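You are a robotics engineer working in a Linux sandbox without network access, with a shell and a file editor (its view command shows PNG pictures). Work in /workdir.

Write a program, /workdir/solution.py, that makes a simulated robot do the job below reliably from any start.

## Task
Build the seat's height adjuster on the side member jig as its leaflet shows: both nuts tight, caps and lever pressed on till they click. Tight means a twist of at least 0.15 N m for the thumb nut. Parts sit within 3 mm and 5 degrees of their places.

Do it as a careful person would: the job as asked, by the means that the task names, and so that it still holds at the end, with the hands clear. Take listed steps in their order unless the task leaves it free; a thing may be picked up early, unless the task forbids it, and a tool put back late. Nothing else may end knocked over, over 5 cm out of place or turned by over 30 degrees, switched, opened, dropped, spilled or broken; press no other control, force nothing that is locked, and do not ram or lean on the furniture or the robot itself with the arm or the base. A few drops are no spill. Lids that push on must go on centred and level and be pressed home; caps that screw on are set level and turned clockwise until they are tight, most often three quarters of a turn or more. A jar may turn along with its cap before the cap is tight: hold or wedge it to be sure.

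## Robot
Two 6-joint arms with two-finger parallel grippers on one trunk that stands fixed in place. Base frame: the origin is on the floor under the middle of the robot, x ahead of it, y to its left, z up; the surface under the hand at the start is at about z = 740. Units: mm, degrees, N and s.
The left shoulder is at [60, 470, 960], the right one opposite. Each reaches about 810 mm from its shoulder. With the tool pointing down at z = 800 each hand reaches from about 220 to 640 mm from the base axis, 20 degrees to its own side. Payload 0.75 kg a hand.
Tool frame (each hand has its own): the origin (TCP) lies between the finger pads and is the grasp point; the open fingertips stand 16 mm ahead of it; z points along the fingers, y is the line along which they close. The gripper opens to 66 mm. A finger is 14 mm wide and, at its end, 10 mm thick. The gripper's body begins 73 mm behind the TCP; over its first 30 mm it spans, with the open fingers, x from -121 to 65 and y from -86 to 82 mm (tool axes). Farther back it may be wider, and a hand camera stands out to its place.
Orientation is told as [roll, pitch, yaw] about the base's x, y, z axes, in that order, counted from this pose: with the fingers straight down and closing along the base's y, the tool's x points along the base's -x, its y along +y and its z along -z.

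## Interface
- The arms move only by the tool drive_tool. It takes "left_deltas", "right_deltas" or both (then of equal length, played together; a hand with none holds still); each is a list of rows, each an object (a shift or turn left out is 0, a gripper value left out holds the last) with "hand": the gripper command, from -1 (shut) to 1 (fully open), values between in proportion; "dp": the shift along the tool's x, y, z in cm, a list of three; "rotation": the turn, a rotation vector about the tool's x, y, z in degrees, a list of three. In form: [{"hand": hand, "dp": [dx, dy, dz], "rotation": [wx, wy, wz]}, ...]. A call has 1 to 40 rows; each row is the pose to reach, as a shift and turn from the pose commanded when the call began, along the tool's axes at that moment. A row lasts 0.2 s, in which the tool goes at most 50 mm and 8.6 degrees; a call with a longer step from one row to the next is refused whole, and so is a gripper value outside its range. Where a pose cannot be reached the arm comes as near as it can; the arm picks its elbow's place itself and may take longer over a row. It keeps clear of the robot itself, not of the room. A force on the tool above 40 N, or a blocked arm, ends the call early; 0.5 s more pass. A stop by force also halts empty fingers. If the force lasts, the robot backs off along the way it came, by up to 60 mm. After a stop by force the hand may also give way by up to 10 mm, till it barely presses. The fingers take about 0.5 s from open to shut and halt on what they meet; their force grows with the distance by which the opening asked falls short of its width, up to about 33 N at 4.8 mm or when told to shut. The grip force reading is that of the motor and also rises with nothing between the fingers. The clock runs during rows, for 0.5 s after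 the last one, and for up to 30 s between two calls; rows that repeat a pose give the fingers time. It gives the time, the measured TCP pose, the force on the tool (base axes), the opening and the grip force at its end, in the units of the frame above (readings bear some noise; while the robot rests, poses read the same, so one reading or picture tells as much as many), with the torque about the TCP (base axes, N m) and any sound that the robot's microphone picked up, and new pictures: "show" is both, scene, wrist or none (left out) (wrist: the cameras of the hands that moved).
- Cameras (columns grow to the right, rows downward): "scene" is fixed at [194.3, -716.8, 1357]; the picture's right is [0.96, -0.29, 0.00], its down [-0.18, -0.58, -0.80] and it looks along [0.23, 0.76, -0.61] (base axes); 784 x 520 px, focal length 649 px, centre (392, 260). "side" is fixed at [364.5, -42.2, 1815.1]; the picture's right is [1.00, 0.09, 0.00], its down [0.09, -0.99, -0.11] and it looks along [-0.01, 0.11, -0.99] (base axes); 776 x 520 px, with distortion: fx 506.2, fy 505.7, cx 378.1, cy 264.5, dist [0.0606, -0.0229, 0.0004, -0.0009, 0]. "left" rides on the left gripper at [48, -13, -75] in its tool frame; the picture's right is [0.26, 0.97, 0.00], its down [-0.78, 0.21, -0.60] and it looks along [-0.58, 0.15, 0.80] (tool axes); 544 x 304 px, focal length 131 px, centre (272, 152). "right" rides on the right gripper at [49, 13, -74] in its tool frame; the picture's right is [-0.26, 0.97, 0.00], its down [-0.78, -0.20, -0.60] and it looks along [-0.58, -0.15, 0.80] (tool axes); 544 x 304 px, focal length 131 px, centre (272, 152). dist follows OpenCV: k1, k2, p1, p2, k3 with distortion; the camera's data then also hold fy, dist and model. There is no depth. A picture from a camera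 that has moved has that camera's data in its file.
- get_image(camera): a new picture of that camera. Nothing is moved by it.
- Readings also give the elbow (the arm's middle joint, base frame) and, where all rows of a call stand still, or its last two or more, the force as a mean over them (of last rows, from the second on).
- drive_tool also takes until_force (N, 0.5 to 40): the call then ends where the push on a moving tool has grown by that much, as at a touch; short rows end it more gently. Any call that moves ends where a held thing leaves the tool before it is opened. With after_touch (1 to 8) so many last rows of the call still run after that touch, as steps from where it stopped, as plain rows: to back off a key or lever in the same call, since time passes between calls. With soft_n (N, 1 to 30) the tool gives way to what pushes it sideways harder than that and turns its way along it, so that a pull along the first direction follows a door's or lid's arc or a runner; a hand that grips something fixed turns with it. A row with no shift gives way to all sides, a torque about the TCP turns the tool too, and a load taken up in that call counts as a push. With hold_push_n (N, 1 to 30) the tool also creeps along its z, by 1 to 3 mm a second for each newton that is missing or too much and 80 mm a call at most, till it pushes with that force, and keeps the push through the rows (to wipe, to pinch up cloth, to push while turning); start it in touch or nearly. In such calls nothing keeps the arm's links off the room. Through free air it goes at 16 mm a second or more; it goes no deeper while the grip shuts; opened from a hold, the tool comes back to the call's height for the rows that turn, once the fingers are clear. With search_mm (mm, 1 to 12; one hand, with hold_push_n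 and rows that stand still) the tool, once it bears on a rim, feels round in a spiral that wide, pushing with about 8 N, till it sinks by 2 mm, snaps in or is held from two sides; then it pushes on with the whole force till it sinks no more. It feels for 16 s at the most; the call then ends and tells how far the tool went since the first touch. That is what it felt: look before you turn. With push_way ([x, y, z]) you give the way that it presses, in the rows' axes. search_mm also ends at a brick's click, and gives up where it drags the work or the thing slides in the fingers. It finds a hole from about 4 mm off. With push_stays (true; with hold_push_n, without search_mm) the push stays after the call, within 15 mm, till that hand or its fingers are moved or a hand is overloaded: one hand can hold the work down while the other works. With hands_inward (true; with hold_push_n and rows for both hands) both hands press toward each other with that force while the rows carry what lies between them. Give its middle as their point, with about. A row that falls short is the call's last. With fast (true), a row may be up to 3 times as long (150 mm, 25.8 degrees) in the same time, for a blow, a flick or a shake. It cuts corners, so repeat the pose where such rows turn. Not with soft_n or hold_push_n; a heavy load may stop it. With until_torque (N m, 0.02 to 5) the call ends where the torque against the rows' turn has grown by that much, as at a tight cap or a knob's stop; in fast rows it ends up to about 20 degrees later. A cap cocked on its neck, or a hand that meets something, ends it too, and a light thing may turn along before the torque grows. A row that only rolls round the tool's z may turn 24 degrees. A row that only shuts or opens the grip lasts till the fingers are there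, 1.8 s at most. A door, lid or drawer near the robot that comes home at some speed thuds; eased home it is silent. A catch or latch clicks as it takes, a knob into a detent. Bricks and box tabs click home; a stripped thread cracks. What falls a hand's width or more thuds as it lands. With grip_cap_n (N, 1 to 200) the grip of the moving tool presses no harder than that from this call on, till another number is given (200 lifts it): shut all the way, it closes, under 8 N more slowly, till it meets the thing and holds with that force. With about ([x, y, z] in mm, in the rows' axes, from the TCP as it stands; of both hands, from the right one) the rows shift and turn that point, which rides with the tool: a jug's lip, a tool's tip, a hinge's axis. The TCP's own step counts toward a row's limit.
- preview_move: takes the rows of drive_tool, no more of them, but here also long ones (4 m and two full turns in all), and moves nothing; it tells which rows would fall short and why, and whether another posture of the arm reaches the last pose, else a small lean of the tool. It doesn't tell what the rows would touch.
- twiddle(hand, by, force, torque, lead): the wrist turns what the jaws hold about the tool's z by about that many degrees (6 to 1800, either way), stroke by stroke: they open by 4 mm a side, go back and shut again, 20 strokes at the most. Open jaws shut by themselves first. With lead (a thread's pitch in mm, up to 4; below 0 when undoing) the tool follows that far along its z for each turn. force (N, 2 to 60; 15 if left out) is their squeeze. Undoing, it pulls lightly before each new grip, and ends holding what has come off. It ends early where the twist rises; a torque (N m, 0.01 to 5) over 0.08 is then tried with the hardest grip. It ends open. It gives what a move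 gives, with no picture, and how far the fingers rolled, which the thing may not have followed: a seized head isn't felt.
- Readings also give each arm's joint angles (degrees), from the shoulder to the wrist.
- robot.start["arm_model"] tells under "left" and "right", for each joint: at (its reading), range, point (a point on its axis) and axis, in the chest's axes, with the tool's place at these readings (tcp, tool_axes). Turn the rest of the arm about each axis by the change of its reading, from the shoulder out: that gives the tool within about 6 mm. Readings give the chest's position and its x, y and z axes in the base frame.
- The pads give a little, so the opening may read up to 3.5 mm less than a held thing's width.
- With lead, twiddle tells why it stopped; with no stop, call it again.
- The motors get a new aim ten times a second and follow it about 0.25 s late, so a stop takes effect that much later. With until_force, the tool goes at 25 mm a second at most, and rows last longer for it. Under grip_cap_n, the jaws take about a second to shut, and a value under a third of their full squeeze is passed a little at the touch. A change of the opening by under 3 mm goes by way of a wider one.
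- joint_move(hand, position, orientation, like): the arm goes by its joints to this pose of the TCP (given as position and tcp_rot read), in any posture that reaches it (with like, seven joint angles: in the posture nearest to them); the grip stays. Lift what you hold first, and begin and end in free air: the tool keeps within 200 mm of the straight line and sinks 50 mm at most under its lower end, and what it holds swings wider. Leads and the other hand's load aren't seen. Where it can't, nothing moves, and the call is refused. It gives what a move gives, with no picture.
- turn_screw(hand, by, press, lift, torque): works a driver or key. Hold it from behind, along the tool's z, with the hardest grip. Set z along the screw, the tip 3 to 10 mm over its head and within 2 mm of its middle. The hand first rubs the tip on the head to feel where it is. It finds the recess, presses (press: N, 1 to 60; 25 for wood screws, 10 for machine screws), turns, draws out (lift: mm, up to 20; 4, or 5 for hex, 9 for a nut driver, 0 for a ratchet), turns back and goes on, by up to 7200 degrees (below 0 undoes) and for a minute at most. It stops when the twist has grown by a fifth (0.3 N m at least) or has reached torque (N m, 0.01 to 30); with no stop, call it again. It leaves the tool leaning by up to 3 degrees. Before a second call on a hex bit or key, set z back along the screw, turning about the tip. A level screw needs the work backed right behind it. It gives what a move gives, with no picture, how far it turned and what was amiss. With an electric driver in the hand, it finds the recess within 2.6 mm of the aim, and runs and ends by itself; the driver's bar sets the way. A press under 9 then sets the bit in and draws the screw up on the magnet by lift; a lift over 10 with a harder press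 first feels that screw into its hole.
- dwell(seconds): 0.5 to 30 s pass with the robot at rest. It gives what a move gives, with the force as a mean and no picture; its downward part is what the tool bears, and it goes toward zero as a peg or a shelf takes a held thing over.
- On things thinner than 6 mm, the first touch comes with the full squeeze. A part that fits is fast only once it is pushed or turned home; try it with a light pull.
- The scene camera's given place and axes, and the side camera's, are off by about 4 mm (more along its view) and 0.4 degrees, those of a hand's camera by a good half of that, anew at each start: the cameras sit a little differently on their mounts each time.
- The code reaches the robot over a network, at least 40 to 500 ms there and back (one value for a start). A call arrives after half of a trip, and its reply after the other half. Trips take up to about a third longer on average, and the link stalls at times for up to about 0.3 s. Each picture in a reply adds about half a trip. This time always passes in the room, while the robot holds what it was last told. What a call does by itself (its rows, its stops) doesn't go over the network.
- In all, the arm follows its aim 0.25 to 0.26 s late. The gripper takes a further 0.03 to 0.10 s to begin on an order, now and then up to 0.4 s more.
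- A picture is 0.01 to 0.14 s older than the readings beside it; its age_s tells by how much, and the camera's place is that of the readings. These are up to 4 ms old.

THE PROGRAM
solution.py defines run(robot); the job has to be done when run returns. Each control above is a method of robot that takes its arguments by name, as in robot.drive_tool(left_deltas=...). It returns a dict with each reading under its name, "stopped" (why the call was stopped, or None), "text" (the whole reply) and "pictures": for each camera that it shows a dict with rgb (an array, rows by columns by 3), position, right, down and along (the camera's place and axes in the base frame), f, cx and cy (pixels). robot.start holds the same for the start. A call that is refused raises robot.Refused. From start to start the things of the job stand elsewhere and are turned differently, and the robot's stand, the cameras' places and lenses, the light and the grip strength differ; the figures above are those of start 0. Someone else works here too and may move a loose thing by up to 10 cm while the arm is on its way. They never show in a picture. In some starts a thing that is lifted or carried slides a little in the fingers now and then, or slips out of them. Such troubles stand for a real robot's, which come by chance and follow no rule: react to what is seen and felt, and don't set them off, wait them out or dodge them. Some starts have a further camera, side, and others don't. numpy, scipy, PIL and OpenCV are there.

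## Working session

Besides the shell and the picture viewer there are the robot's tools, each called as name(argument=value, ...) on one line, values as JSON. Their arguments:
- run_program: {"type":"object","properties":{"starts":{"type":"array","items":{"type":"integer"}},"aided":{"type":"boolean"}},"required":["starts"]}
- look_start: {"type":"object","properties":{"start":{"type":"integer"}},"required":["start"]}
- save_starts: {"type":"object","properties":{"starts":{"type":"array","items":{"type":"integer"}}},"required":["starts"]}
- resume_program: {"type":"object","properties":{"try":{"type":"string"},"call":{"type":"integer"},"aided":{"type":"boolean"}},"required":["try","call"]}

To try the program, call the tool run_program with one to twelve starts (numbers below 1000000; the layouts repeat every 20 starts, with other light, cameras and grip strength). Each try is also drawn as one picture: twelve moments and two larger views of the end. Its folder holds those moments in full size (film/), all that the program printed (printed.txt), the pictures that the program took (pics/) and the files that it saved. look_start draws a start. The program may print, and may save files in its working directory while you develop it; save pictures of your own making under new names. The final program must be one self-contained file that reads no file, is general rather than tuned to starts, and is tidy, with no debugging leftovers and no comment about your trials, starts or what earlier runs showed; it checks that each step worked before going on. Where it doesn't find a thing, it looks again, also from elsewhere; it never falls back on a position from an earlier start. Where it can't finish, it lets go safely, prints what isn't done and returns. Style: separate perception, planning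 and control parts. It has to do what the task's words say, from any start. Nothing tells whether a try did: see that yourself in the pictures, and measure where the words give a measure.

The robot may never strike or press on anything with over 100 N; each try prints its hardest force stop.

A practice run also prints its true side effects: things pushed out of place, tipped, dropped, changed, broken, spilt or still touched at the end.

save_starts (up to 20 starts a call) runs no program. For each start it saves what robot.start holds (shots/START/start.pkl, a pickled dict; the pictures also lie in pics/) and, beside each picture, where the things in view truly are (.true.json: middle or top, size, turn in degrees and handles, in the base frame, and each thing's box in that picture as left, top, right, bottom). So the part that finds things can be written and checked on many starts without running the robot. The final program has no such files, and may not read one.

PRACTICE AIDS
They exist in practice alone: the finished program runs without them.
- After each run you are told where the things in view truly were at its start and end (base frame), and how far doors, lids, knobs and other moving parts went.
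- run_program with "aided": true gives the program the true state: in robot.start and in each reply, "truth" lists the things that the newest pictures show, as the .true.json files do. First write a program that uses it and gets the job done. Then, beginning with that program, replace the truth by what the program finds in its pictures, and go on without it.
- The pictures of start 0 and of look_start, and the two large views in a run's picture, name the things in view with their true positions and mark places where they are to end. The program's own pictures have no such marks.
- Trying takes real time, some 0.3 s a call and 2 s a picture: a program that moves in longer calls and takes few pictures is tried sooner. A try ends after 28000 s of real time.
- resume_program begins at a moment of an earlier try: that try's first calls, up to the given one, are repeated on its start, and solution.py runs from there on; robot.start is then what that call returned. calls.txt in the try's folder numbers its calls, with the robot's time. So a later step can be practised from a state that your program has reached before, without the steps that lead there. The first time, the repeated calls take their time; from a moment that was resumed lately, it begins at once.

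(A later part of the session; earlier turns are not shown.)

```bash
cd /workdir && cat src/s8_job.py src/s4_plan.py
```

```text
# ======================================================================================
# The job
# ======================================================================================

@dataclass
class Seat:
    """Where a part belongs in the jig's frame, and from how far above it is put there."""
    kind: Kind
    name: str
    pose: np.ndarray
    clear: float            # its foot is above the pins here
    entry: float = None     # the close fit begins here
    rest: float = 0.0       # it lies here before it is pressed or screwed home
    pressed: bool = False

    def __post_init__(self):
        self.entry = self.entry or self.clear

    def takes(self, at, jig, play=3.5):
        """Whether a part with this pose is on the seat's pins."""
        misses = carry(at, self.kind.holes) - carry(jig @ self.pose, self.kind.holes)[:, None]
        return ((np.linalg.norm(misses[..., :2], axis=2) < play)
                & (misses[..., 2] < self.clear)).any(0).all()


def link_seat(kind, name, first, second):
    (x, y), (dx, dy) = np.add(first, second) / 2, np.subtract(second, first)
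    return Seat(kind, name, level_pose(x, y, MEMBER_TOP + 2.3, np.arctan2(dy, dx)), 17.7, 7.7)


PINS = {"rear pivot": REAR_PIN, "front pivot": FRONT_PIN,
        "rear rail pin": REAR_RAIL_PIN, "front rail pin": FRONT_RAIL_PIN}
SHAFT = (30, -18)
BUSH_SEATS = [Seat(BUSH, f"bush on the {name}", level_pose(*PINS[name], MEMBER_TOP), 20)
              for name in ("rear pivot", "front pivot")]
LINK_SEATS = [link_seat(TOOTHED_LINK, "toothed link", REAR_PIN, REAR_RAIL_PIN),
              link_seat(FRONT_LINK, "front link", FRONT_PIN, FRONT_RAIL_PIN)]
CAP_SEATS = [Seat(CAP, f"cap on the {name}", level_pose(*pin, MEMBER_TOP + 10), 10, pressed=True)
             for name, pin in PINS.items()]
RATCHET_SEAT = Seat(RATCHET, "ratchet unit", level_pose(*SHAFT, MEMBER_TOP), 40)
NUT_SEATS = [Seat(NUT, f"nut on the {name} stud", level_pose(*stud, MEMBER_TOP + 29.7), 10.3, rest=7.4)
             for name, stud in zip(("far", "near"), STUDS)]
LEVER_SEAT = Seat(LEVER, "lever", level_pose(*SHAFT, MEMBER_TOP + 30, np.pi / 2), 10.7, pressed=True)
HUB_SEAT = Seat(HUB_CAP, "hub cap", level_pose(*SHAFT, MEMBER_TOP + 41.5), 3.5, pressed=True)
SEATS = [*BUSH_SEATS, *LINK_SEATS, *CAP_SEATS, RATCHET_SEAT, *NUT_SEATS, LEVER_SEAT, HUB_SEAT]


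class Job:
    """Fills the seats in the leaflet's order."""
    TRIES = 24

    def __init__(self, robot):
        self.rig = Rig(robot)
        self.scene = Scene(self.rig.calibration)
        self.surveyor = Surveyor(self.rig, self.scene)
        self.handler = Handler(self.rig, self.scene)
        self.to_do = list(SEATS)
        self.last_seen, self.failures = np.array([400, 0, TABLE_Z]), 0

    def lacks(self, kind):
        return len(self.scene.loose_of(kind)) < sum(seat.kind is kind for seat in self.to_do)

    def choose(self, seat):
        """The part that is easiest to take to a seat, and the first leg of its way."""
        jig, options = self.rig.calibration.jig, []
        for part in self.scene.loose_of(seat.kind):
            planner = Planner(self.scene, part, failures=self.failures)
            if part.kind.righted:
                options.append((part, planner.righting()))
            elif seat.takes(part.pose, jig):
                options = [(part, planner.in_place())]
                break
            else:
                options.append((part, planner.first_leg(jig @ seat.pose, seat.clear + 5)))
        part, leg = min(options, key=lambda option: option[1].cost)
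        if np.isinf(leg.cost):
            raise Trouble(f"no grasp takes the {seat.name} to its place")
        note(seat.name, leg.side, 'cost', leg.cost, 'tilt', np.arccos(-leg.picking[2, 2]) / DEG, leg.rest is not None, part.middle, 'w', leg.width, leg.becomes is not None, 'slide' * leg.sliding)
        return part, leg

    def attempt(self, fitter):
        """One pick and place; tells whether the seat is filled after it."""
        seat = fitter.seat
        for kind in KINDS if self.failures > 2 else (seat.kind,):
            if self.lacks(kind):
                self.surveyor.search(kind, self.last_seen)
        part, leg = self.choose(seat)
        self.last_seen = part.middle
        load = self.handler.pick(part, leg)
        if leg.sliding:
            self.handler.slide(load)
        elif leg.rest is not None:
            self.handler.put_down(load)
        else:
            fitter.fit(load)
            return fitter.settle(trusted=True)
        return False

    def recover(self, fitter):
        """Frees the hand after trouble; tells whether the seat is filled all the same."""
        if self.handler.load:
            self.last_seen = carry(self.rig.active.tool, PINCH)
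        self.handler.free_hand(fitter.seat)
        return fitter.visited and self.lacks(fitter.seat.kind) and fitter.settle(trusted=False)

    def mount(self, seat):
        fitter = Fitter(self.handler, seat)
        step, self.failures = self.attempt, 0
        for _ in range(self.TRIES):
            try:
                if step(fitter):
                    return
                step = self.attempt
            except Hopeless:
                raise
            except Trouble as trouble:
                print(f"{seat.name}: {trouble}")
                note('TROUBLE', trouble, self.rig.reply['t'])
                step, self.failures = self.recover, self.failures + 1
        raise Trouble(f"the {seat.name} was given up")

    def work(self):
        self.surveyor.survey()
        while self.to_do:
            self.mount(self.to_do[0])
            self.to_do.pop(0)

    def finish(self):
        """Lets go, takes the hands clear and tells how things stand."""
        if self.to_do:
            with suppress(Trouble):
                self.handler.free_hand(self.to_do[0])
        for arm in self.rig.arms.values():
            if not arm.parked:
                with suppress(Trouble):
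                    arm.park()
        if self.to_do:
            print("Not done:", ", ".join(seat.name for seat in self.to_do))
        else:
            print("The height adjuster is built.")


# ======================================================================================
# Planning
# ======================================================================================

LONGEST_SPAN = 601.5
TRAVEL_Z = 832.0


def hand_pose(x, y, z, yaw=0.0, tilt=0.0):
    """The tool pointing down, turned by yaw, with its fingers tilted away from its camera."""
    return pose((x, y, z), turn((0, 0, yaw)) @ turn((0, -tilt, 0)) @ TOOL_DOWN)


def within_reach(kinematics, tool, span=LONGEST_SPAN):
    """The pose, drawn toward the shoulder at its height as far as needed."""
    wrist = kinematics.wrist(tool)
    excess = np.hypot(*wrist[:2]) - np.sqrt(span ** 2 - wrist[2] ** 2)
    return pose(np.r_[-max(0, excess) * unit(wrist[:2]), 0]) @ tool


def sweep(kinematics, start, goal, pace):
    """Joints from one posture to another; the wrist goes straight and a load stays level."""
    first, last = kinematics.tool(start), kinematics.tool(goal)
    change = last[:3, :3] @ first[:3, :3].T
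    rough = (goal - start) @ (1, 0, 0, 0, 0, -1)
    spin = rough + wrapped(np.arctan2(change[1, 0] - change[0, 1], change[0, 0] + change[1, 1]) - rough)
    rest = twist_between(level_pose(0, 0, 0, spin) @ first, last)[3:]
    turning = max(abs(goal - start)[3:].max(), abs(spin) + np.linalg.norm(rest))
    effort = max(np.linalg.norm(last[:3, 3] - first[:3, 3]) / pace, turning / (6 * DEG))
    count = int(1.5 + 1.2 * effort)
    path = []
    for time in np.arange(1, count) / count:
        share = time - 0.5 * np.sin(2 * np.pi * time) / (2 * np.pi)
        axes = turn((0, 0, share * spin)) @ first[:3, :3] @ turn(share * rest)
        wrist = (1 - share) * kinematics.wrist(first) + share * kinematics.wrist(last)
        path.append(kinematics.joints(
            pose(kinematics.shoulder + wrist + kinematics.hand * axes[:, 2], axes)))
    return path + [goal]


def strain(calibration, side, tools):
    """How awkward poses are for an arm; infinite where it can't take them."""
    joints = np.moveaxis(calibration.readings(side, tools), -1, 0) / DEG
    _, shoulder, elbow, forearm, pitch, roll = joints
    possible = ((shoulder < 79.5) & (elbow > 19) & (elbow < 145) & (abs(forearm) < 70)
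                & (pitch > 28) & (pitch < 118) & (abs(roll) < 155))
    span = calibration.kinematics[side].longest_span * np.cos(elbow * DEG / 2)
    cost = ((np.maximum(span - 535, 0) / 28) ** 2 + (np.maximum(span - 585, 0) / 5) ** 2
            + (forearm / 60) ** 2 + (roll / 200) ** 2)
    return np.where(possible, cost, np.inf)


def hand_points(gap):
    """Points on the fingers' ends at an opening, and on the rest of the hand, in the tool's frame."""
    def fingers(*sections):
        return [(x, sign * (gap / 2 + y), z) for z, back, front, thickness in sections
                for x in np.linspace(back, front, 3) for y in (0, thickness / 2, thickness)
                for sign in (1, -1)]

    ends = fingers((FINGERTIP_Z, -2, 8, 3), (13, -5, 9, 7), (6, -7, 11, 10), (-3, -10, 13, 13))
    body = fingers((-11, -12, 14, 16), (-20, -15, 16, 18), (-38, -22, 28, 42))
    body += [(x, y, -71) for x in (-27, 25) for y in np.linspace(-86, 86, 7)]
    body += [(x, y, -73) for x in (-121, -95, -60, 45, 65) for y in (-32, 0, 32)]
    return np.array(ends), np.array(body)


class Terrain:
    """How high things stand above the table, for keeping the hand clear of them.

    What was never seen as table is taken to rise away from the robot as the leaflet does.
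    """
    PAD_TOP, SLOPE, SLIVER = 4.5, 2.0, 10.0
    STAND_EDGE, STAND_TOP = 188.0, 100.0
    HEADROOM, LOWEST_WAY = 13.0, 24.0

    def __init__(self, scene, without=None):
        self.scene = scene
        self.table, pad = scene.ground(scene.loose)
        self.heights = np.where(pad & ~self.table, self.PAD_TOP, 0).astype(np.float32)
        for shape, at in scene.things(without):
            own = shape.height_at(scene.local(at))
            self.heights = np.maximum(self.heights, (own + at[2, 3] - TABLE_Z) * (own > 0))
        known = self.table | (self.heights > 0)
        known = cv2.morphologyEx(known.astype(np.uint8), cv2.MORPH_CLOSE, np.ones((5, 5))) > 0
        columns = np.arange(known.shape[1])
        last_known = np.maximum.accumulate(np.where(known, columns, -1), axis=1)
        depth = (columns - last_known) * (last_known >= 0) * scene.CELL
        self.heights = np.maximum(self.heights, self.SLOPE * depth * (depth > self.SLIVER))
        self.heights[scene.places[..., 0] < self.STAND_EDGE] = self.STAND_TOP
        self.grown = {margin: self.dilated(self.heights, margin) for margin in (2, 6, 16)}

    def dilated(self, heights, margin):
        size = 2 * round(margin / self.scene.CELL) + 1
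        return cv2.dilate(heights.astype(np.float32),
                          cv2.getStructuringElement(cv2.MORPH_ELLIPSE, (size, size)))

    def at(self, grid, points):
        cells = np.round((points[..., :2] - self.scene.places[0, 0]) / self.scene.CELL).astype(int)
        return grid[cells[..., 1].clip(0, grid.shape[0] - 1), cells[..., 0].clip(0, grid.shape[1] - 1)]

    def crowding(self, tools, gap):
        """A cost for coming near things with the hand; infinite where it would touch them."""
        cost = 0.0
        for points, margins in zip(hand_points(gap), ((2, 6), (6, 16))):
            places = points @ np.swapaxes(tools[..., :3, :3], -1, -2) + tools[..., None, :3, 3]
            for margin, price in zip(margins, (np.inf, 1.5)):
                room = places[..., 2] - TABLE_Z - self.at(self.grown[margin], places)
                cost = cost + np.where(room.min(-1) < 0, price, 0)
        return cost

    def props_up(self, part):
        """Whether a part that lies below the pins touches something on which it may lean."""
        foot, rim = part.pose[2, 3] - TABLE_Z, carry(part.pose, part.kind.shape.points)
        return foot < PIN_TOP and self.at(self.grown[2], rim).max() > foot + 3

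    def leaves_room(self, shape, at):
        """Whether nothing stands above the foot of a shape, or close beside it."""
        return self.at(self.grown[6], carry(at, shape.points)).max() < at[2, 3] - TABLE_Z + 0.5

    def route(self, tools, points, hand):
        """Lifts a way until these points of the tool clear everything; gives its corners.

        Between corners the wrist goes straight, a hand's length behind the tool.
        """
        places = points @ np.swapaxes(tools[:, :3, :3], 1, 2) + tools[:, None, :3, 3]
        floor = np.clip(self.at(self.grown[16], places) + self.HEADROOM, self.LOWEST_WAY, None)
        lifts = (TABLE_Z + floor - places[..., 2]).max(1).clip(0, 110)
        gone = np.r_[0, np.linalg.norm(np.diff(places[..., :2], axis=0), axis=2).mean(1).cumsum()]
        heights = (tools[:, 2, 3] + lifts - 0.7 * abs(gone[:, None] - gone)).max(1)
        corners, wrists = [0], heights - hand * tools[:, 2, 2]
        for last in range(2, len(tools)):
            ends, stretch = [corners[-1], last], slice(corners[-1], last)
            excess = np.interp(gone[stretch], gone[ends], wrists[ends]) - wrists[stretch]
            if excess.min() < -2 or excess.max() > 10:
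                corners.append(last - 1)
        return [raised(tools[k], heights[k] - tools[k, 2, 3]) for k in corners + [-1]]

    def resting_places(self, kind):
        """Poses between the arms at which a part can be put down: on the table or on the jig."""
        shape = kind.shape
        grid = np.mgrid[-140:140:4, -140:140:4].reshape(2, -1).T
        footprint = np.c_[grid, 0 * grid[:, 0]][shape.height_at(grid) > 0]
        spots = np.mgrid[250:560:15, -270:271:15].reshape(2, -1).T
        ledges = [(x, y, 0) for x in (-65, 0, 15, 30, 45, 60) for y in range(-105, 125, 15)]
        ledges = carry(self.scene.calibration.jig, ledges)[:, :2]
        edge = self.dilated(~self.table & (self.heights == 0), 30) > 0
        places = []
        for yaw in np.arange(0, kind.period or 0.1, 15 * DEG):
            at = level_pose(0, 0, 0, yaw) @ level_pose(*-shape.middle, 0)
            under = carry(at, footprint)[:, :2] + spots[:, None]
            free = (self.at(self.grown[16], under) == 0).all(1) & ~self.at(edge, under).any(1)
            places += [level_pose(*spot, TABLE_Z) @ at for spot in spots[free]]
            under = carry(at, footprint)[:, :2] + ledges[:, None]
            borne = (abs(self.at(self.heights, under) - MEMBER_TOP) < 0.5).mean(1)
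            free = self.at(self.grown[6], under).max(1) < MEMBER_TOP + 0.5
            places += [level_pose(*spot, TABLE_Z + MEMBER_TOP) @ at
                       for spot in ledges[free & (borne > (0.8 if kind.period else 0.99))]]
        return np.array(places).reshape(-1, 4, 4)


@dataclass
class Leg:
    """One pick and place. The hand's pose is given in the part's frame at either end."""
    cost: float
    side: str = ""
    width: float = 0.0
    picking: np.ndarray = None
    placing: np.ndarray = None
    spin: np.ndarray = None     # how the part is turned on its target
    rest: np.ndarray = None     # where it is put down for another grasp, if it must be
    sliding: bool = False       # whether it is slid there
    origin: np.ndarray = None   # where it lay
    becomes: Kind = None        # for a toppled part: how it will lie
    tip: np.ndarray = field(default_factory=pose)   # and how it is tipped up for that


def cheapest(*legs):
    return min(legs, key=lambda leg: leg.cost, default=Leg(np.inf))


class Planner:
    """Chooses how to take one part to its seat, by way of a resting place if need be."""
    TILTS = np.array([0, 3, 6, 9, 12, 15, 18, 24, 30, 35, 40, 44, -8, -16, -24]) * DEG
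    FARTHEST_BACK = -31 * DEG
    AWKWARD_TILT, AWKWARD_ROLLING = 16 * DEG, 9 * DEG
    PICK_PLAY, PLACE_PLAY = 15.0, 8.0
    REGRASP, SLIDING = 5.0, 2.0

    def __init__(self, scene, part, grips=None, failures=0):
        """After failures the prices are shuffled, so that other grasps get their turn."""
        self.scene, self.calibration, self.part = scene, scene.calibration, part
        self.terrain, kind = Terrain(scene, part), part.kind
        tilts = np.r_[self.TILTS, self.FARTHEST_BACK] if kind.righted else self.TILTS
        grasps = [(*grip, tilt) for grip in grips or kind.grips for tilt in tilts]
        x, y, heights, yaws, self.widths, tilts = np.transpose(grasps)
        self.hands = np.array([self.hand(*grasp) for grasp in zip(x, y, heights, yaws * DEG, tilts)])
        self.prices = ((tilts / self.AWKWARD_TILT) ** 2 + 0.1 * heights
                       + 0.04 * np.hypot(x - kind.balance[0], y - kind.balance[1])
                       + np.random.default_rng(failures).random(len(grasps)) * max(0, failures - 1))
        self.rolling_prices = (tilts / self.AWKWARD_ROLLING) ** 2 * (kind is NUT)
        self.seat_prices = np.minimum(self.rolling_prices, self.REGRASP)
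        self.drop = max(0, 1 - heights.min())
        self.spins = self.ways = kind.spins
        self.way_prices = np.zeros(len(self.spins))
        if kind.period and not kind.righted and part.pose[2, 3] > TABLE_Z + 5:
            rolls = np.array([0, 4, -4, 8, -8, 12, -12])
            self.ways = np.array([pose(axes=turn((roll * DEG, 0, 0))) for roll in rolls])
            self.way_prices = abs(rolls) * 0.5

    @staticmethod
    def hand(x, y, height, yaw, tilt):
        """The hand that pinches at x, y with the lower corner of its fingertips at that height."""
        pinch = 1.0 + 3.0 * max(tilt, 0) / (30 * DEG)
        dip = max((7.8 - pinch) * np.sin(tilt), (-1.8 - pinch) * np.sin(tilt))
        return hand_pose(x, y, height + dip, yaw, tilt) @ pose((-pinch, 0, -FINGERTIP_Z))

    def costs(self, side, at, ways, rise, play=None):
        """The cost of each grasp, taken each way round, at poses of the part.

        With the fingers' play given, nearness to other things is counted too.
        """
        tools = at[..., None, None, :, :] @ ways[:, None] @ self.hands
        cost = np.maximum(strain(self.calibration, side, tools),
                          strain(self.calibration, side, raised(tools, rise))) + self.prices / 2
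        if play is not None:
            for width in set(self.widths):
                chosen = np.isfinite(cost) & (self.widths == width)
                cost[chosen] += self.terrain.crowding(tools[chosen], min(width + play, 66))
        return cost

    def leg(self, start, ways, way_prices, goal, rise, end_prices=0.0):
        legs = []
        for side in SIDES:
            picks = self.costs(side, start, ways, 15, self.PICK_PLAY) + way_prices[:, None]
            places = self.costs(side, goal, self.spins, rise, self.PLACE_PLAY)
            totals = picks.min(0) + places.min(0) + end_prices
            best = totals.argmin()
            hand = self.hands[best]
            legs.append(Leg(totals[best], side, self.widths[best],
                            ways[picks[:, best].argmin()] @ hand, hand,
                            self.spins[places[:, best].argmin()]))
        return cheapest(*legs)

    def level_leg(self, start, goal, rise, end_prices=0.0):
        return self.leg(start, self.spins, np.zeros(len(self.spins)), goal, rise, end_prices)

    def in_place(self):
        """The best grasp for a part that is to stay where it is."""
        return self.level_leg(self.part.pose, self.part.pose, 15, self.rolling_prices)

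    def lifting(self, start, goal, rise):
        """The next leg through the air, toward a goal that is entered from `rise` above it."""
        best = self.leg(start, self.ways, self.way_prices, goal, rise, self.seat_prices)
        if best.cost > self.REGRASP + 1:
            best = cheapest(best, self.by_resting_place(start, goal, rise, best.cost))
        return best

    def first_leg(self, goal, rise):
        """The next leg toward a goal; a part that lies far off may first be slid nearer."""
        part = self.part
        best = self.lifting(part.pose, goal, rise)
        moved_on_pad = part.pose[2, 3] > TABLE_Z + 5 and self.scene.pad.any()
        for slide in () if moved_on_pad else part.kind.slides:
            rest = part.pose @ slide
            if self.terrain.leaves_room(part.kind.shape, rest):
                leg = Planner(self.scene, part, part.kind.tugs).level_leg(part.pose, rest, 15)
                leg.cost = leg.cost / 2 + self.SLIDING + self.lifting(rest, goal, rise).cost
                best = cheapest(best, replace(leg, rest=rest, sliding=True))
        return best

    def nearest_rest(self, leg, tool):
        """Ends a leg at an easy resting place near a pose of the tool, else at its origin.

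        A part that is to lie on its side is laid so that the hand can right it from there.
        """
        kind = leg.becomes or self.part.kind
        rests = self.terrain.resting_places(kind)
        if self.part.kind.righted:
            rests = rests[rests[:, 2, 3] == TABLE_Z]
        hand = leg.tip @ leg.placing
        hands = [raised(hand, max(0, 1 - carry(hand, hand_points(leg.width)[0])[:, 2].min()))]
        if kind.righted:
            hands.append(self.hand(*kind.grips[0][:3], np.pi, self.TILTS.max()))
        tools = rests[:, None, None] @ kind.spins[:, None] @ np.array(hands)
        costs = (strain(self.calibration, leg.side, raised(tools, 15)).sum(-1)
                 + np.linalg.norm(tools[..., 0, :3, 3] - tool[:3, 3], axis=-1) / 100
                 + np.linalg.norm(tools[..., 0, :3, :3] - tool[:3, :3], axis=(-2, -1)))
        for index in np.argsort(costs, axis=None)[:3000]:
            rest, spin = np.unravel_index(index, costs.shape)
            if np.isfinite(costs[rest, spin]) and not np.any(self.terrain.crowding(
                    tools[rest, spin], leg.width + self.PLACE_PLAY)):
                leg.rest, leg.spin = rests[rest], kind.spins[spin]
                return
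        leg.rest, leg.spin = leg.origin, leg.picking @ inverse(leg.placing)

    def righting(self):
        """The leg that tips a toppled part back, far enough for it to fall the rest of the way.

        The hand leans one way to grip it and the other way to set it down. Where it cannot lean
        far enough, the part is only laid better.
        """
        kind, legs = self.part.kind, []
        leans = np.arctan2(-self.hands[:, 0, 2], -self.hands[:, 2, 2])
        angles = leans + np.where(self.hands[:, 0, 0] > 0, -self.FARTHEST_BACK, self.TILTS.max())
        left = abs(kind.tipping - angles)
        enough = (left < 30 * DEG) & (abs(self.hands[:, 1, 1]) > 0.9)
        for side in SIDES:
            picks = self.costs(side, self.part.pose, self.ways, 15, self.PICK_PLAY)
            picks += np.where(enough, left / (2 * DEG), 25)
            way, best = np.unravel_index(picks.argmin(), picks.shape)
            leg = Leg(picks[way, best], side, self.widths[best], self.ways[way] @ self.hands[best],
                      self.hands[best])
            if enough[best]:
                middle = kind.righted.shape.top / 2 + 7.5 * np.sin(left[best])
                leg.tip = (pose((0, 0, middle), turn((0, -angles[best], 0)))
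                           @ pose((0, 0, -kind.shape.top / 2)))
                leg.becomes = kind.righted
            self.nearest_rest(leg, self.part.pose @ leg.picking)
            legs += [leg] * (leg.rest is not None)
        return cheapest(*legs)

    def by_resting_place(self, start, goal, rise, limit):
        rests = self.terrain.resting_places(self.part.kind)
        there, onward = np.full((2, len(rests)), np.inf)
        for side in SIDES:
            picks = self.costs(side, start, self.ways, 15, self.PICK_PLAY)
            picks = (picks + self.way_prices[:, None]).min(0)
            places = self.costs(side, goal, self.spins, rise, self.PLACE_PLAY).min(0) + self.seat_prices
            for first in range(0, len(rests), 500):
                batch = slice(first, first + 500)
                between = self.costs(side, rests[batch], self.spins, 15).min(1)
                there[batch] = np.minimum(there[batch], (picks + between).min(1))
                onward[batch] = np.minimum(onward[batch], (places + between).min(1))
        moves = np.linalg.norm((rests - start) @ (30, 0, 0, 1), axis=1)
        detours = self.REGRASP + np.where(moves > 8, moves / 400, np.inf)
        best, bounds = Leg(np.inf), there + onward + detours
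        for index in np.argsort(bounds)[:150]:
            if bounds[index] >= min(limit, best.cost):
                break
            leg = self.leg(start, self.ways, self.way_prices, raised(rests[index], self.drop), 15)
            after = self.level_leg(rests[index], goal, rise, self.seat_prices)
            cramped = self.terrain.crowding(rests[index] @ after.picking, after.width + self.PICK_PLAY)
            leg.cost, leg.rest = leg.cost + after.cost + 2 * cramped + detours[index], rests[index]
            best = cheapest(best, leg)
        return best
```

```bash
cd /workdir && cat src/s5_control.py src/s6_survey.py; cat t61.py; cat ed.py; cat x9.py; cat build.py
```

```text
# ======================================================================================
# Control
# ======================================================================================

class Rig:
    """The robot, its latest readings and what is known of its errors."""

    def __init__(self, robot):
        self.robot, self.reply, self.clicked = robot, robot.start, False
        kinematics = {side: Kinematics(robot.start, side) for side in SIDES}
        self.calibration = Calibration(robot.start, kinematics)
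        self.arms = {side: Arm(self, side, kinematics[side]) for side in SIDES}
        self.active = self.arms[SIDES[0]]

    def call(self, control, **arguments):
        try:
            self.reply = getattr(self.robot, control)(**arguments)
        except self.robot.Refused as refusal:
            raise Trouble(f"{control} was refused: {refusal}") from refusal
        self.listen(self.reply)
        return self.reply

    def picture(self, side):
        reply = self.robot.get_image(camera=side)
        self.listen(reply)
        return reply["pictures"][side]

    def listen(self, reply):
        sounds = str(reply.get("heard", ""))
        self.clicked = "snap" in sounds or "click" in sounds or self.clicked and "pop" not in sounds

    def use(self, side):
        """Gives one arm the room over the table."""
        for arm in self.arms.values():
            if arm.side != side and not arm.parked:
                arm.park()
        self.active = self.arms[side]
        self.active.parked = False
        return self.active


class Arm:
    """Moves one soft arm.

    Friction lets a joint rest anywhere in a band round its aim, so an aim lies ahead of its
    goal by half that band. `command` is the pose last commanded, or None where the robot has
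    changed it.
    """
    ROW_SHIFT, ROW_TURN, ROW_ROLL, MOST_ROWS = 45.0, 8 * DEG, 22 * DEG, 40
    GENTLE, FIRM = 9, 200

    def __init__(self, rig, side, kinematics):
        self.rig, self.side, self.kinematics = rig, side, kinematics
        self.calibration = rig.calibration
        self.sign = 1 if side == "left" else -1
        self.command, self.opening, self.parked = None, 66, False
        self.lens = carry(inverse(read_pose(rig.reply, side)), rig.reply["pictures"][side]["position"])

    # ---- readings

    @property
    def joints(self):
        return self.kinematics.joints(read_pose(self.rig.reply, self.side))

    @property
    def tool(self):
        return self.calibration.tool(self.side, self.joints)

    @property
    def gap(self):
        return self.rig.reply[self.side + "_finger_gap"]

    @property
    def holding(self):
        return self.gap > 3 and self.opening == 0

    @property
    def force(self):
        return np.array(self.rig.reply[self.side + "_wrist_force"])

    @property
    def twist(self):
        """The torque against a clockwise roll of the tool, in N m."""
        return -self.tool[:3, 2] @ self.rig.reply[self.side + "_ft_torque"]

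    def look(self):
        """A view taken with the arm at rest."""
        for _ in range(4):
            picture = self.rig.picture(self.side)
            lens = carry(read_pose(self.rig.reply, self.side), self.lens)
            note('   drift', np.linalg.norm(picture["position"] - lens))
            if np.linalg.norm(picture["position"] - lens) < 1:
                break
            self.rig.call("dwell", seconds=0.6)
        view = View(picture, self.side, self.joints, self.gap)
        mount = self.calibration.mount(self.side)
        view.cover_fingers(mount)
        view.camera = self.tool @ mount
        return view

    # ---- friction

    def aim(self, joints, lean):
        """The aim under which the arm rests at these joints, leaning from -1 to 1 in each band."""
        load = self.kinematics.leverage(joints)[0]
        droop = np.array([0, 0.2 - 1.65 * load, -0.35, 0, 0, 0])
        band = np.array([0.16, 0.45 + 0.75 * load, 0.4, 0.12, 0.16, 0.19])
        return joints + (droop + lean * band) * DEG

    @property
    def lean(self):
        if self.command is None:
            return np.zeros(6)
        middle = self.aim(self.joints, 0)
        return (self.kinematics.joints(self.command) - middle) / (self.aim(self.joints, 1) - middle)

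    # ---- commands

    def row(self, twist=np.zeros(6), gap=None):
        row = {"dp": (twist[:3] / 10).tolist(), "rotation": (twist[3:] / DEG).tolist()}
        if gap is not None:
            row["hand"], self.opening = float(np.clip(gap / 33 - 1, -1, 1)), gap
        return row

    def drive(self, rows, **options):
        reply = self.rig.call("drive_tool", **{self.side + "_deltas": rows}, **options)
        if reply["stopped"] or "hold_push_n" in options or "out of reach" in reply["text"]:
            self.command = None
        return reply

    def send(self, aims, gap=None, **options):
        """Plays a list of joint aims; tells why it was stopped, if it was."""
        known = self.command is not None
        before = self.command if known else self.kinematics.tool(self.aim(self.joints, 0))
        poses, last = [], before
        for aim in aims:
            step = twist_between(last, self.kinematics.tool(aim))
            count = int(1 + max(np.linalg.norm(step[:3]) / self.ROW_SHIFT,
                                np.linalg.norm(step[3:]) / self.ROW_TURN))
            poses += [twisted(last, step * (k + 1) / count) for k in range(count)]
            last = poses[-1]
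        for first in range(0, len(poses), self.MOST_ROWS):
            batch = poses[first:first + self.MOST_ROWS]
            rows = [self.row(twist_between(before, at), gap) for at in batch]
            stopped = self.drive(rows, **options)["stopped"]
            if stopped:
                return stopped
            before = batch[-1]
        self.command = last if known and self.command is not None else None
        return None

    def only_let_go(self, stopped):
        """Whether a stop says no more than that open fingers have parted from a thing."""
        return bool(stopped) and self.opening > 0 and "left the tool" in stopped

    def check(self, stopped):
        if stopped:
            raise Trouble(f"the {self.side} arm was stopped: {stopped}")

    def set_command(self, aim):
        """Commands a near aim outright, which is more exact than rows and makes it known again."""
        tool = self.kinematics.tool(aim)
        angles = Rotation.from_matrix(tool[:3, :3] @ TOOL_DOWN).as_euler("xyz", degrees=True)
        try:
            reply = self.rig.call("joint_move", hand=self.side, position=tool[:3, 3].tolist(),
                                  orientation=angles.tolist(),
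                                  like=list(self.rig.reply[self.side + "_joint angles"]))
        except Trouble:
            return self.send([aim])
        self.command = None if reply["stopped"] else tool
        return reply["stopped"]

    def aims_along(self, path):
        aims, lean, last = [], self.lean.clip(-1, 1), self.joints
        for joints in path:
            lean = np.clip(lean + (joints - last) / (0.1 * DEG), -1, 1)
            aims.append(self.aim(joints, lean))
            last = joints
        return aims + aims[-1:]

    def posture(self, tool):
        """The readings for a true pose, or for one nearer by, so that the elbow stays bent."""
        joints = self.calibration.readings(self.side, within_reach(self.kinematics, tool, 605))
        return self.kinematics.joints(within_reach(self.kinematics, self.kinematics.tool(joints)))

    def move(self, *tools, gap=None, pace=36.0):
        """Goes through these true poses in free air, easing in and out of each."""
        for _ in range(2):
            path = [self.joints]
            for tool in tools:
                path += sweep(self.kinematics, path[-1], self.posture(tool), pace)
            aims = self.aims_along(path[1:])
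            stopped = self.send(aims, gap)
            if not self.only_let_go(stopped):
                break
        self.check(stopped)
        if self.command is None:
            self.set_command(aims[-1])

    def way_to(self, tool):
        """The true poses that a move to this one passes, close together."""
        path = [self.joints] + sweep(self.kinematics, self.joints, self.posture(tool), 10)
        return np.array([self.calibration.tool(self.side, joints) for joints in path])

    @staticmethod
    def aloft(tool):
        """The pose at the height at which an empty hand travels."""
        tips = carry(tool, (3, 0, FINGERTIP_Z))[2]
        return raised(tool, max(0, TRAVEL_Z - tips))

    def park(self):
        self.move(self.aloft(self.tool), hand_pose(350, 480 * self.sign, 950))
        self.parked = True

    def approach(self, tool, points, across, along, rise=7.0):
        """Comes down to a pose, again if need be, until these points of the tool are close enough."""
        offset = np.zeros(3)
        for attempt in range(10):
            goal = pose(offset) @ tool
            for step in (raised(goal, rise), goal):
                self.check(self.set_command(self.aims_along([self.posture(step)])[0]))
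            misses = carry(tool, points) - carry(self.tool, points)
            miss, slack = misses.mean(0), 1 + 0.02 * attempt * (attempt + 3)
            note('   approach', attempt, miss, np.linalg.norm(misses[:, :2], axis=1).max())
            if (np.linalg.norm(misses[:, :2], axis=1).max() < across * slack
                    and abs(miss[2]) < along * slack):
                return
            if miss[2] < -rise:
                break
            offset = np.clip(offset + miss / min(attempt + 2.5, 4), -6, 6)
        raise Trouble(f"the {self.side} hand did not get to its place")

    def lower(self, depth):
        """Goes on straight down; a joint that is under way keeps the lead of its aim."""
        start, lean = self.joints, self.lean
        step = self.calibration.readings(self.side, raised(self.tool, -depth)) - start
        way = np.sign(step) * (abs(step) > 0.1 * DEG)
        lean = np.where(way == 0, lean, way * np.clip(way * lean, 0.7, 1.5))
        if depth < 12:
            self.set_command(self.aim(start + step, lean))
        else:
            shares = np.linspace(0, 1, 2 + int(depth / 4))[1:]
            self.send([self.aim(start + share * step, lean) for share in (*shares, 1)])

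    def push(self, force, rows=3, **options):
        """Presses straight down for a while."""
        way = (self.tool[2, :3] * -1).tolist()
        return self.drive([self.row()] * rows, hold_push_n=force, push_way=way, **options)

    def open(self, gap):
        self.drive([self.row(gap=gap)])

    def grip(self, force=FIRM):
        self.drive([self.row(gap=0)], grip_cap_n=force)

    def hold(self, tool):
        """Aims at a near pose, whatever its roll, for the arm to creep to while its wrist rolls.

        Half the friction is gone then.
        """
        joints = self.joints
        goal = np.r_[self.calibration.readings(self.side, tool)[:5], joints[5]]
        aim = self.aim(goal, 0.5 * np.clip((goal - joints) / (0.15 * DEG), -1, 1))
        if self.command is None:
            self.set_command(aim)
        else:
            self.check(self.send([aim]))

    def roll_to(self, angle):
        """Turns the last joint alone."""
        for _ in range(2):
            way = np.eye(6)[5] * (angle - self.joints[5])
            shares = np.linspace(0, 1, 2 + int(abs(way[5]) / self.ROW_ROLL))[1:]
            if self.command is not None:
                self.command = twisted(self.command, way)
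            stopped = self.drive([self.row(way * share) for share in shares])["stopped"]
            if not self.only_let_go(stopped):
                break
        self.check(stopped)


class Surveyor:
    """Takes the hand cameras round to calibrate the arms and to find the parts."""
    JIG_VIEWS = ((10, 60, 900, -20, 0), (-30, -20, 870, -75, 0), (-10, 40, 860, -50, 20),
                 (20, 60, 850, 50, 0))
    TABLE_VIEWS = ((330, 90, 930, 0), (330, 300, 930, 0), (530, 300, 940, 0), (520, 110, 930, 12))

    def __init__(self, rig, scene):
        self.rig, self.scene, self.calibration = rig, scene, rig.calibration

    def sight_jig(self, view, first=False):
        """Adds what a view shows of the jig to the calibration."""
        expected, covariance = self.calibration.expect(view.side, view.joints)
        if first:
            fit = first_jig_fit(view, expected, covariance)
        else:
            into = inverse(view.camera)
            others = [(shape, into @ at) for shape, at in self.scene.things()[1:]]
            fit = view.fit(JIG, expected, covariance, (8, 6, 4, 3, 2, 1.5), others)
        good = fit.agreement > 0.7 and fit.seen > 100
        if good:
            self.calibration.add(view.side, view.joints, fit)
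            view.camera = (self.calibration.tool(view.side, view.joints)
                           @ self.calibration.mount(view.side))
        return good

    def sight_fingers(self, view):
        expected, covariance = self.calibration.expect(view.side)
        fingers = Fingers(view.gap)
        fits = [view.fit(fingers, expected, covariance, (6, 4, 3, 2, 1.5),
                         first=twisted(expected, np.array([x, y, 0, 0, 0, 0.0])))
                for x in (0, -3, 3) for y in (0, -3, 3)]
        fit = max(fits, key=lambda each: each.agreement)
        if fit.agreement > 0.8:
            self.calibration.add(view.side, None, fit)
        return fit.agreement > 0.8

    def calibrate(self, arm):
        """Finds the jig with one arm and looks at it from several sides."""
        for x, y, z in ((420, 70, 950), (380, -30, 970), (400, 170, 970), (440, 20, 1000)):
            arm.move(hand_pose(x, y * arm.sign, z, 15 * DEG * arm.sign), gap=66)
            view = arm.look()
            if self.sight_jig(view, first=True):
                break
        else:
            raise Trouble("the jig was not found")
        views = [view]
        for x, y, z, yaw, tilt in self.JIG_VIEWS:
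            jig_x, jig_y, _ = self.calibration.jig[:3, 3]
            arm.move(hand_pose(jig_x + x, jig_y + y * arm.sign, z, yaw * DEG * arm.sign, tilt * DEG))
            views.append(arm.look())
            self.sight_jig(views[-1])
        if not sum(self.sight_fingers(view) for view in views[:3]):
            raise Trouble(f"the {arm.side} fingers were not recognised")
        return views

    def scan(self, arm, shift=(0, 0), yaw=0.0):
        """Looks over the arm's half of the table."""
        views, jig_y = [], self.calibration.jig[1, 3]
        for x, y, z, tilt in self.TABLE_VIEWS:
            arm.move(hand_pose(x + shift[0], jig_y + (y + shift[1]) * arm.sign, z,
                               yaw * arm.sign, tilt * DEG), gap=66)
            views.append(arm.look())
            if abs(y) < 200:
                self.sight_jig(views[-1])
        return views

    def search(self, kind, near):
        """Looks for one more part of a kind: round a place first, then all over the table."""
        known = len(self.scene.loose_of(kind))

        def found(views, *readers):
            for reader in readers:
                for view in views:
                    reader(view)
                if len(self.scene.loose_of(kind)) > known:
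                    return True
            return False

        def comb(view):
            self.scene.comb(kind, view)

        views, sides = [], sorted(SIDES, key=lambda side: np.linalg.norm(
            self.rig.arms[side].kinematics.shoulder - near))
        for x, y, yaw in ((-60, 0, 0), (-40, 70, -35), (-40, -70, 35), (40, 0, 0), (110, 0, 0)):
            arm = self.rig.use(sides[0])
            tool = hand_pose(np.clip(near[0] + x, 290, 560), near[1] + y, 870, yaw * DEG)
            arm.move(arm.aloft(arm.tool), tool, gap=66)
            views.append(arm.look())
            if found(views[-1:], self.scene.update):
                return
        if found(views, comb):
            return
        for shift, yaw in (((0, 0), 0), ((-40, 90), 40 * DEG), ((30, -60), -30 * DEG)):
            for side in sides:
                if found(self.scan(self.rig.use(side), shift, yaw), self.scene.update, comb):
                    return
        raise Hopeless(f"a {kind.name} is missing")

    def survey(self):
        views = []
        for side in SIDES:
            arm = self.rig.use(side)
            views += self.calibrate(arm) + self.scan(arm)
        for view in views:
            view.camera = (self.calibration.tool(view.side, view.joints)
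                           @ self.calibration.mount(view.side))
            self.scene.update(view)
from dv import *
import core,time
core.note=lambda *a:None
run=sys.argv[1];d,C,V=getrun(run);lo,hi=int(sys.argv[2]),int(sys.argv[3]);k=TOOTHED_LINK;S=Scene(C);ims=[]
for i,v in V.items():
    if not lo<=i<=hi: continue
    out=[];t0=time.time()
    for foot in TABLE_Z+np.array([0,12,26]):
        for s,g in part_guesses(v,k,foot):
            if np.linalg.norm(g[:3,3]-v.camera[:3,3])<260:
                a=S.best_fit(k,[g],v,(3,3,.4),(.1,.1,10));b=S.best_slope(k,g,v);out.append((b.agreement,int(foot-740),s,a.agreement,b))
    if out:
        print(i,'%.1fs'%(time.time()-t0),*['| f%d s%.2f level %.2f slope %.2f %s %s'%(f,s,a,b,p.pose[:3,3].round(),(p.pose[2,:2]/DEG).round()) for b,f,s,a,p in out])
        p=max(out,key=lambda o:o[0])[-1]
        if len(ims)<6:
            im=around(v,p.middle,80,2,[(k.shape,inverse(v.camera)@p.pose)]);ims.append(cv2.resize(im,(400,300)));cv2.putText(ims[-1],str(i),(5,20),0,.7,(0,255,0),2)
ims+=[0*ims[0]]*(6-len(ims));cv2.imwrite('v/a.png',np.vstack([np.hstack(ims[:3]),np.hstack(ims[3:])]))
def sub(f,a,b,n=1):
    f='/workdir/src/'+f if f[0]=='s' and f[1].isdigit() else f
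    s=open(f).read();assert s.count(a)>=1,(f,a);open(f,'w').write(s.replace(a,b) if n==0 else s.replace(a,b,n))
def cut(f,a,b,new):
    f='/workdir/src/'+f;s=open(f).read();i=s.index(a);j=s.index(b,i+1) if b else len(s);open(f,'w').write(s[:i]+new+s[j:])
def run(robot):
    job=make_job(robot)
    try:
        if 'STATE' not in globals(): job.surveyor.survey()
        del job.to_do[:len(job.scene.mounted)]
        while job.to_do:
            checkpoint(job,len(job.scene.mounted));job.mount(job.to_do[0]);job.to_do.pop(0)
    except Trouble as t: note('GAVE UP',t)
    finally:
        save(job.rig)
    job.finish()
import sys,glob
def core(upto='9'): return ''.join(open(f).read() for f in sorted(glob.glob('/workdir/src/s*.py')) if f.split('/')[-1][1]<=upto)
if __name__=='__main__':
    open('/workdir/core.py','w').write(core())
    open('/workdir/solution.py','w').write(core()+''.join('\n\n'+(f'STATE="{open(f).read()}"' if f.endswith('.txt') else open(f).read()) for f in sys.argv[1:]))
```

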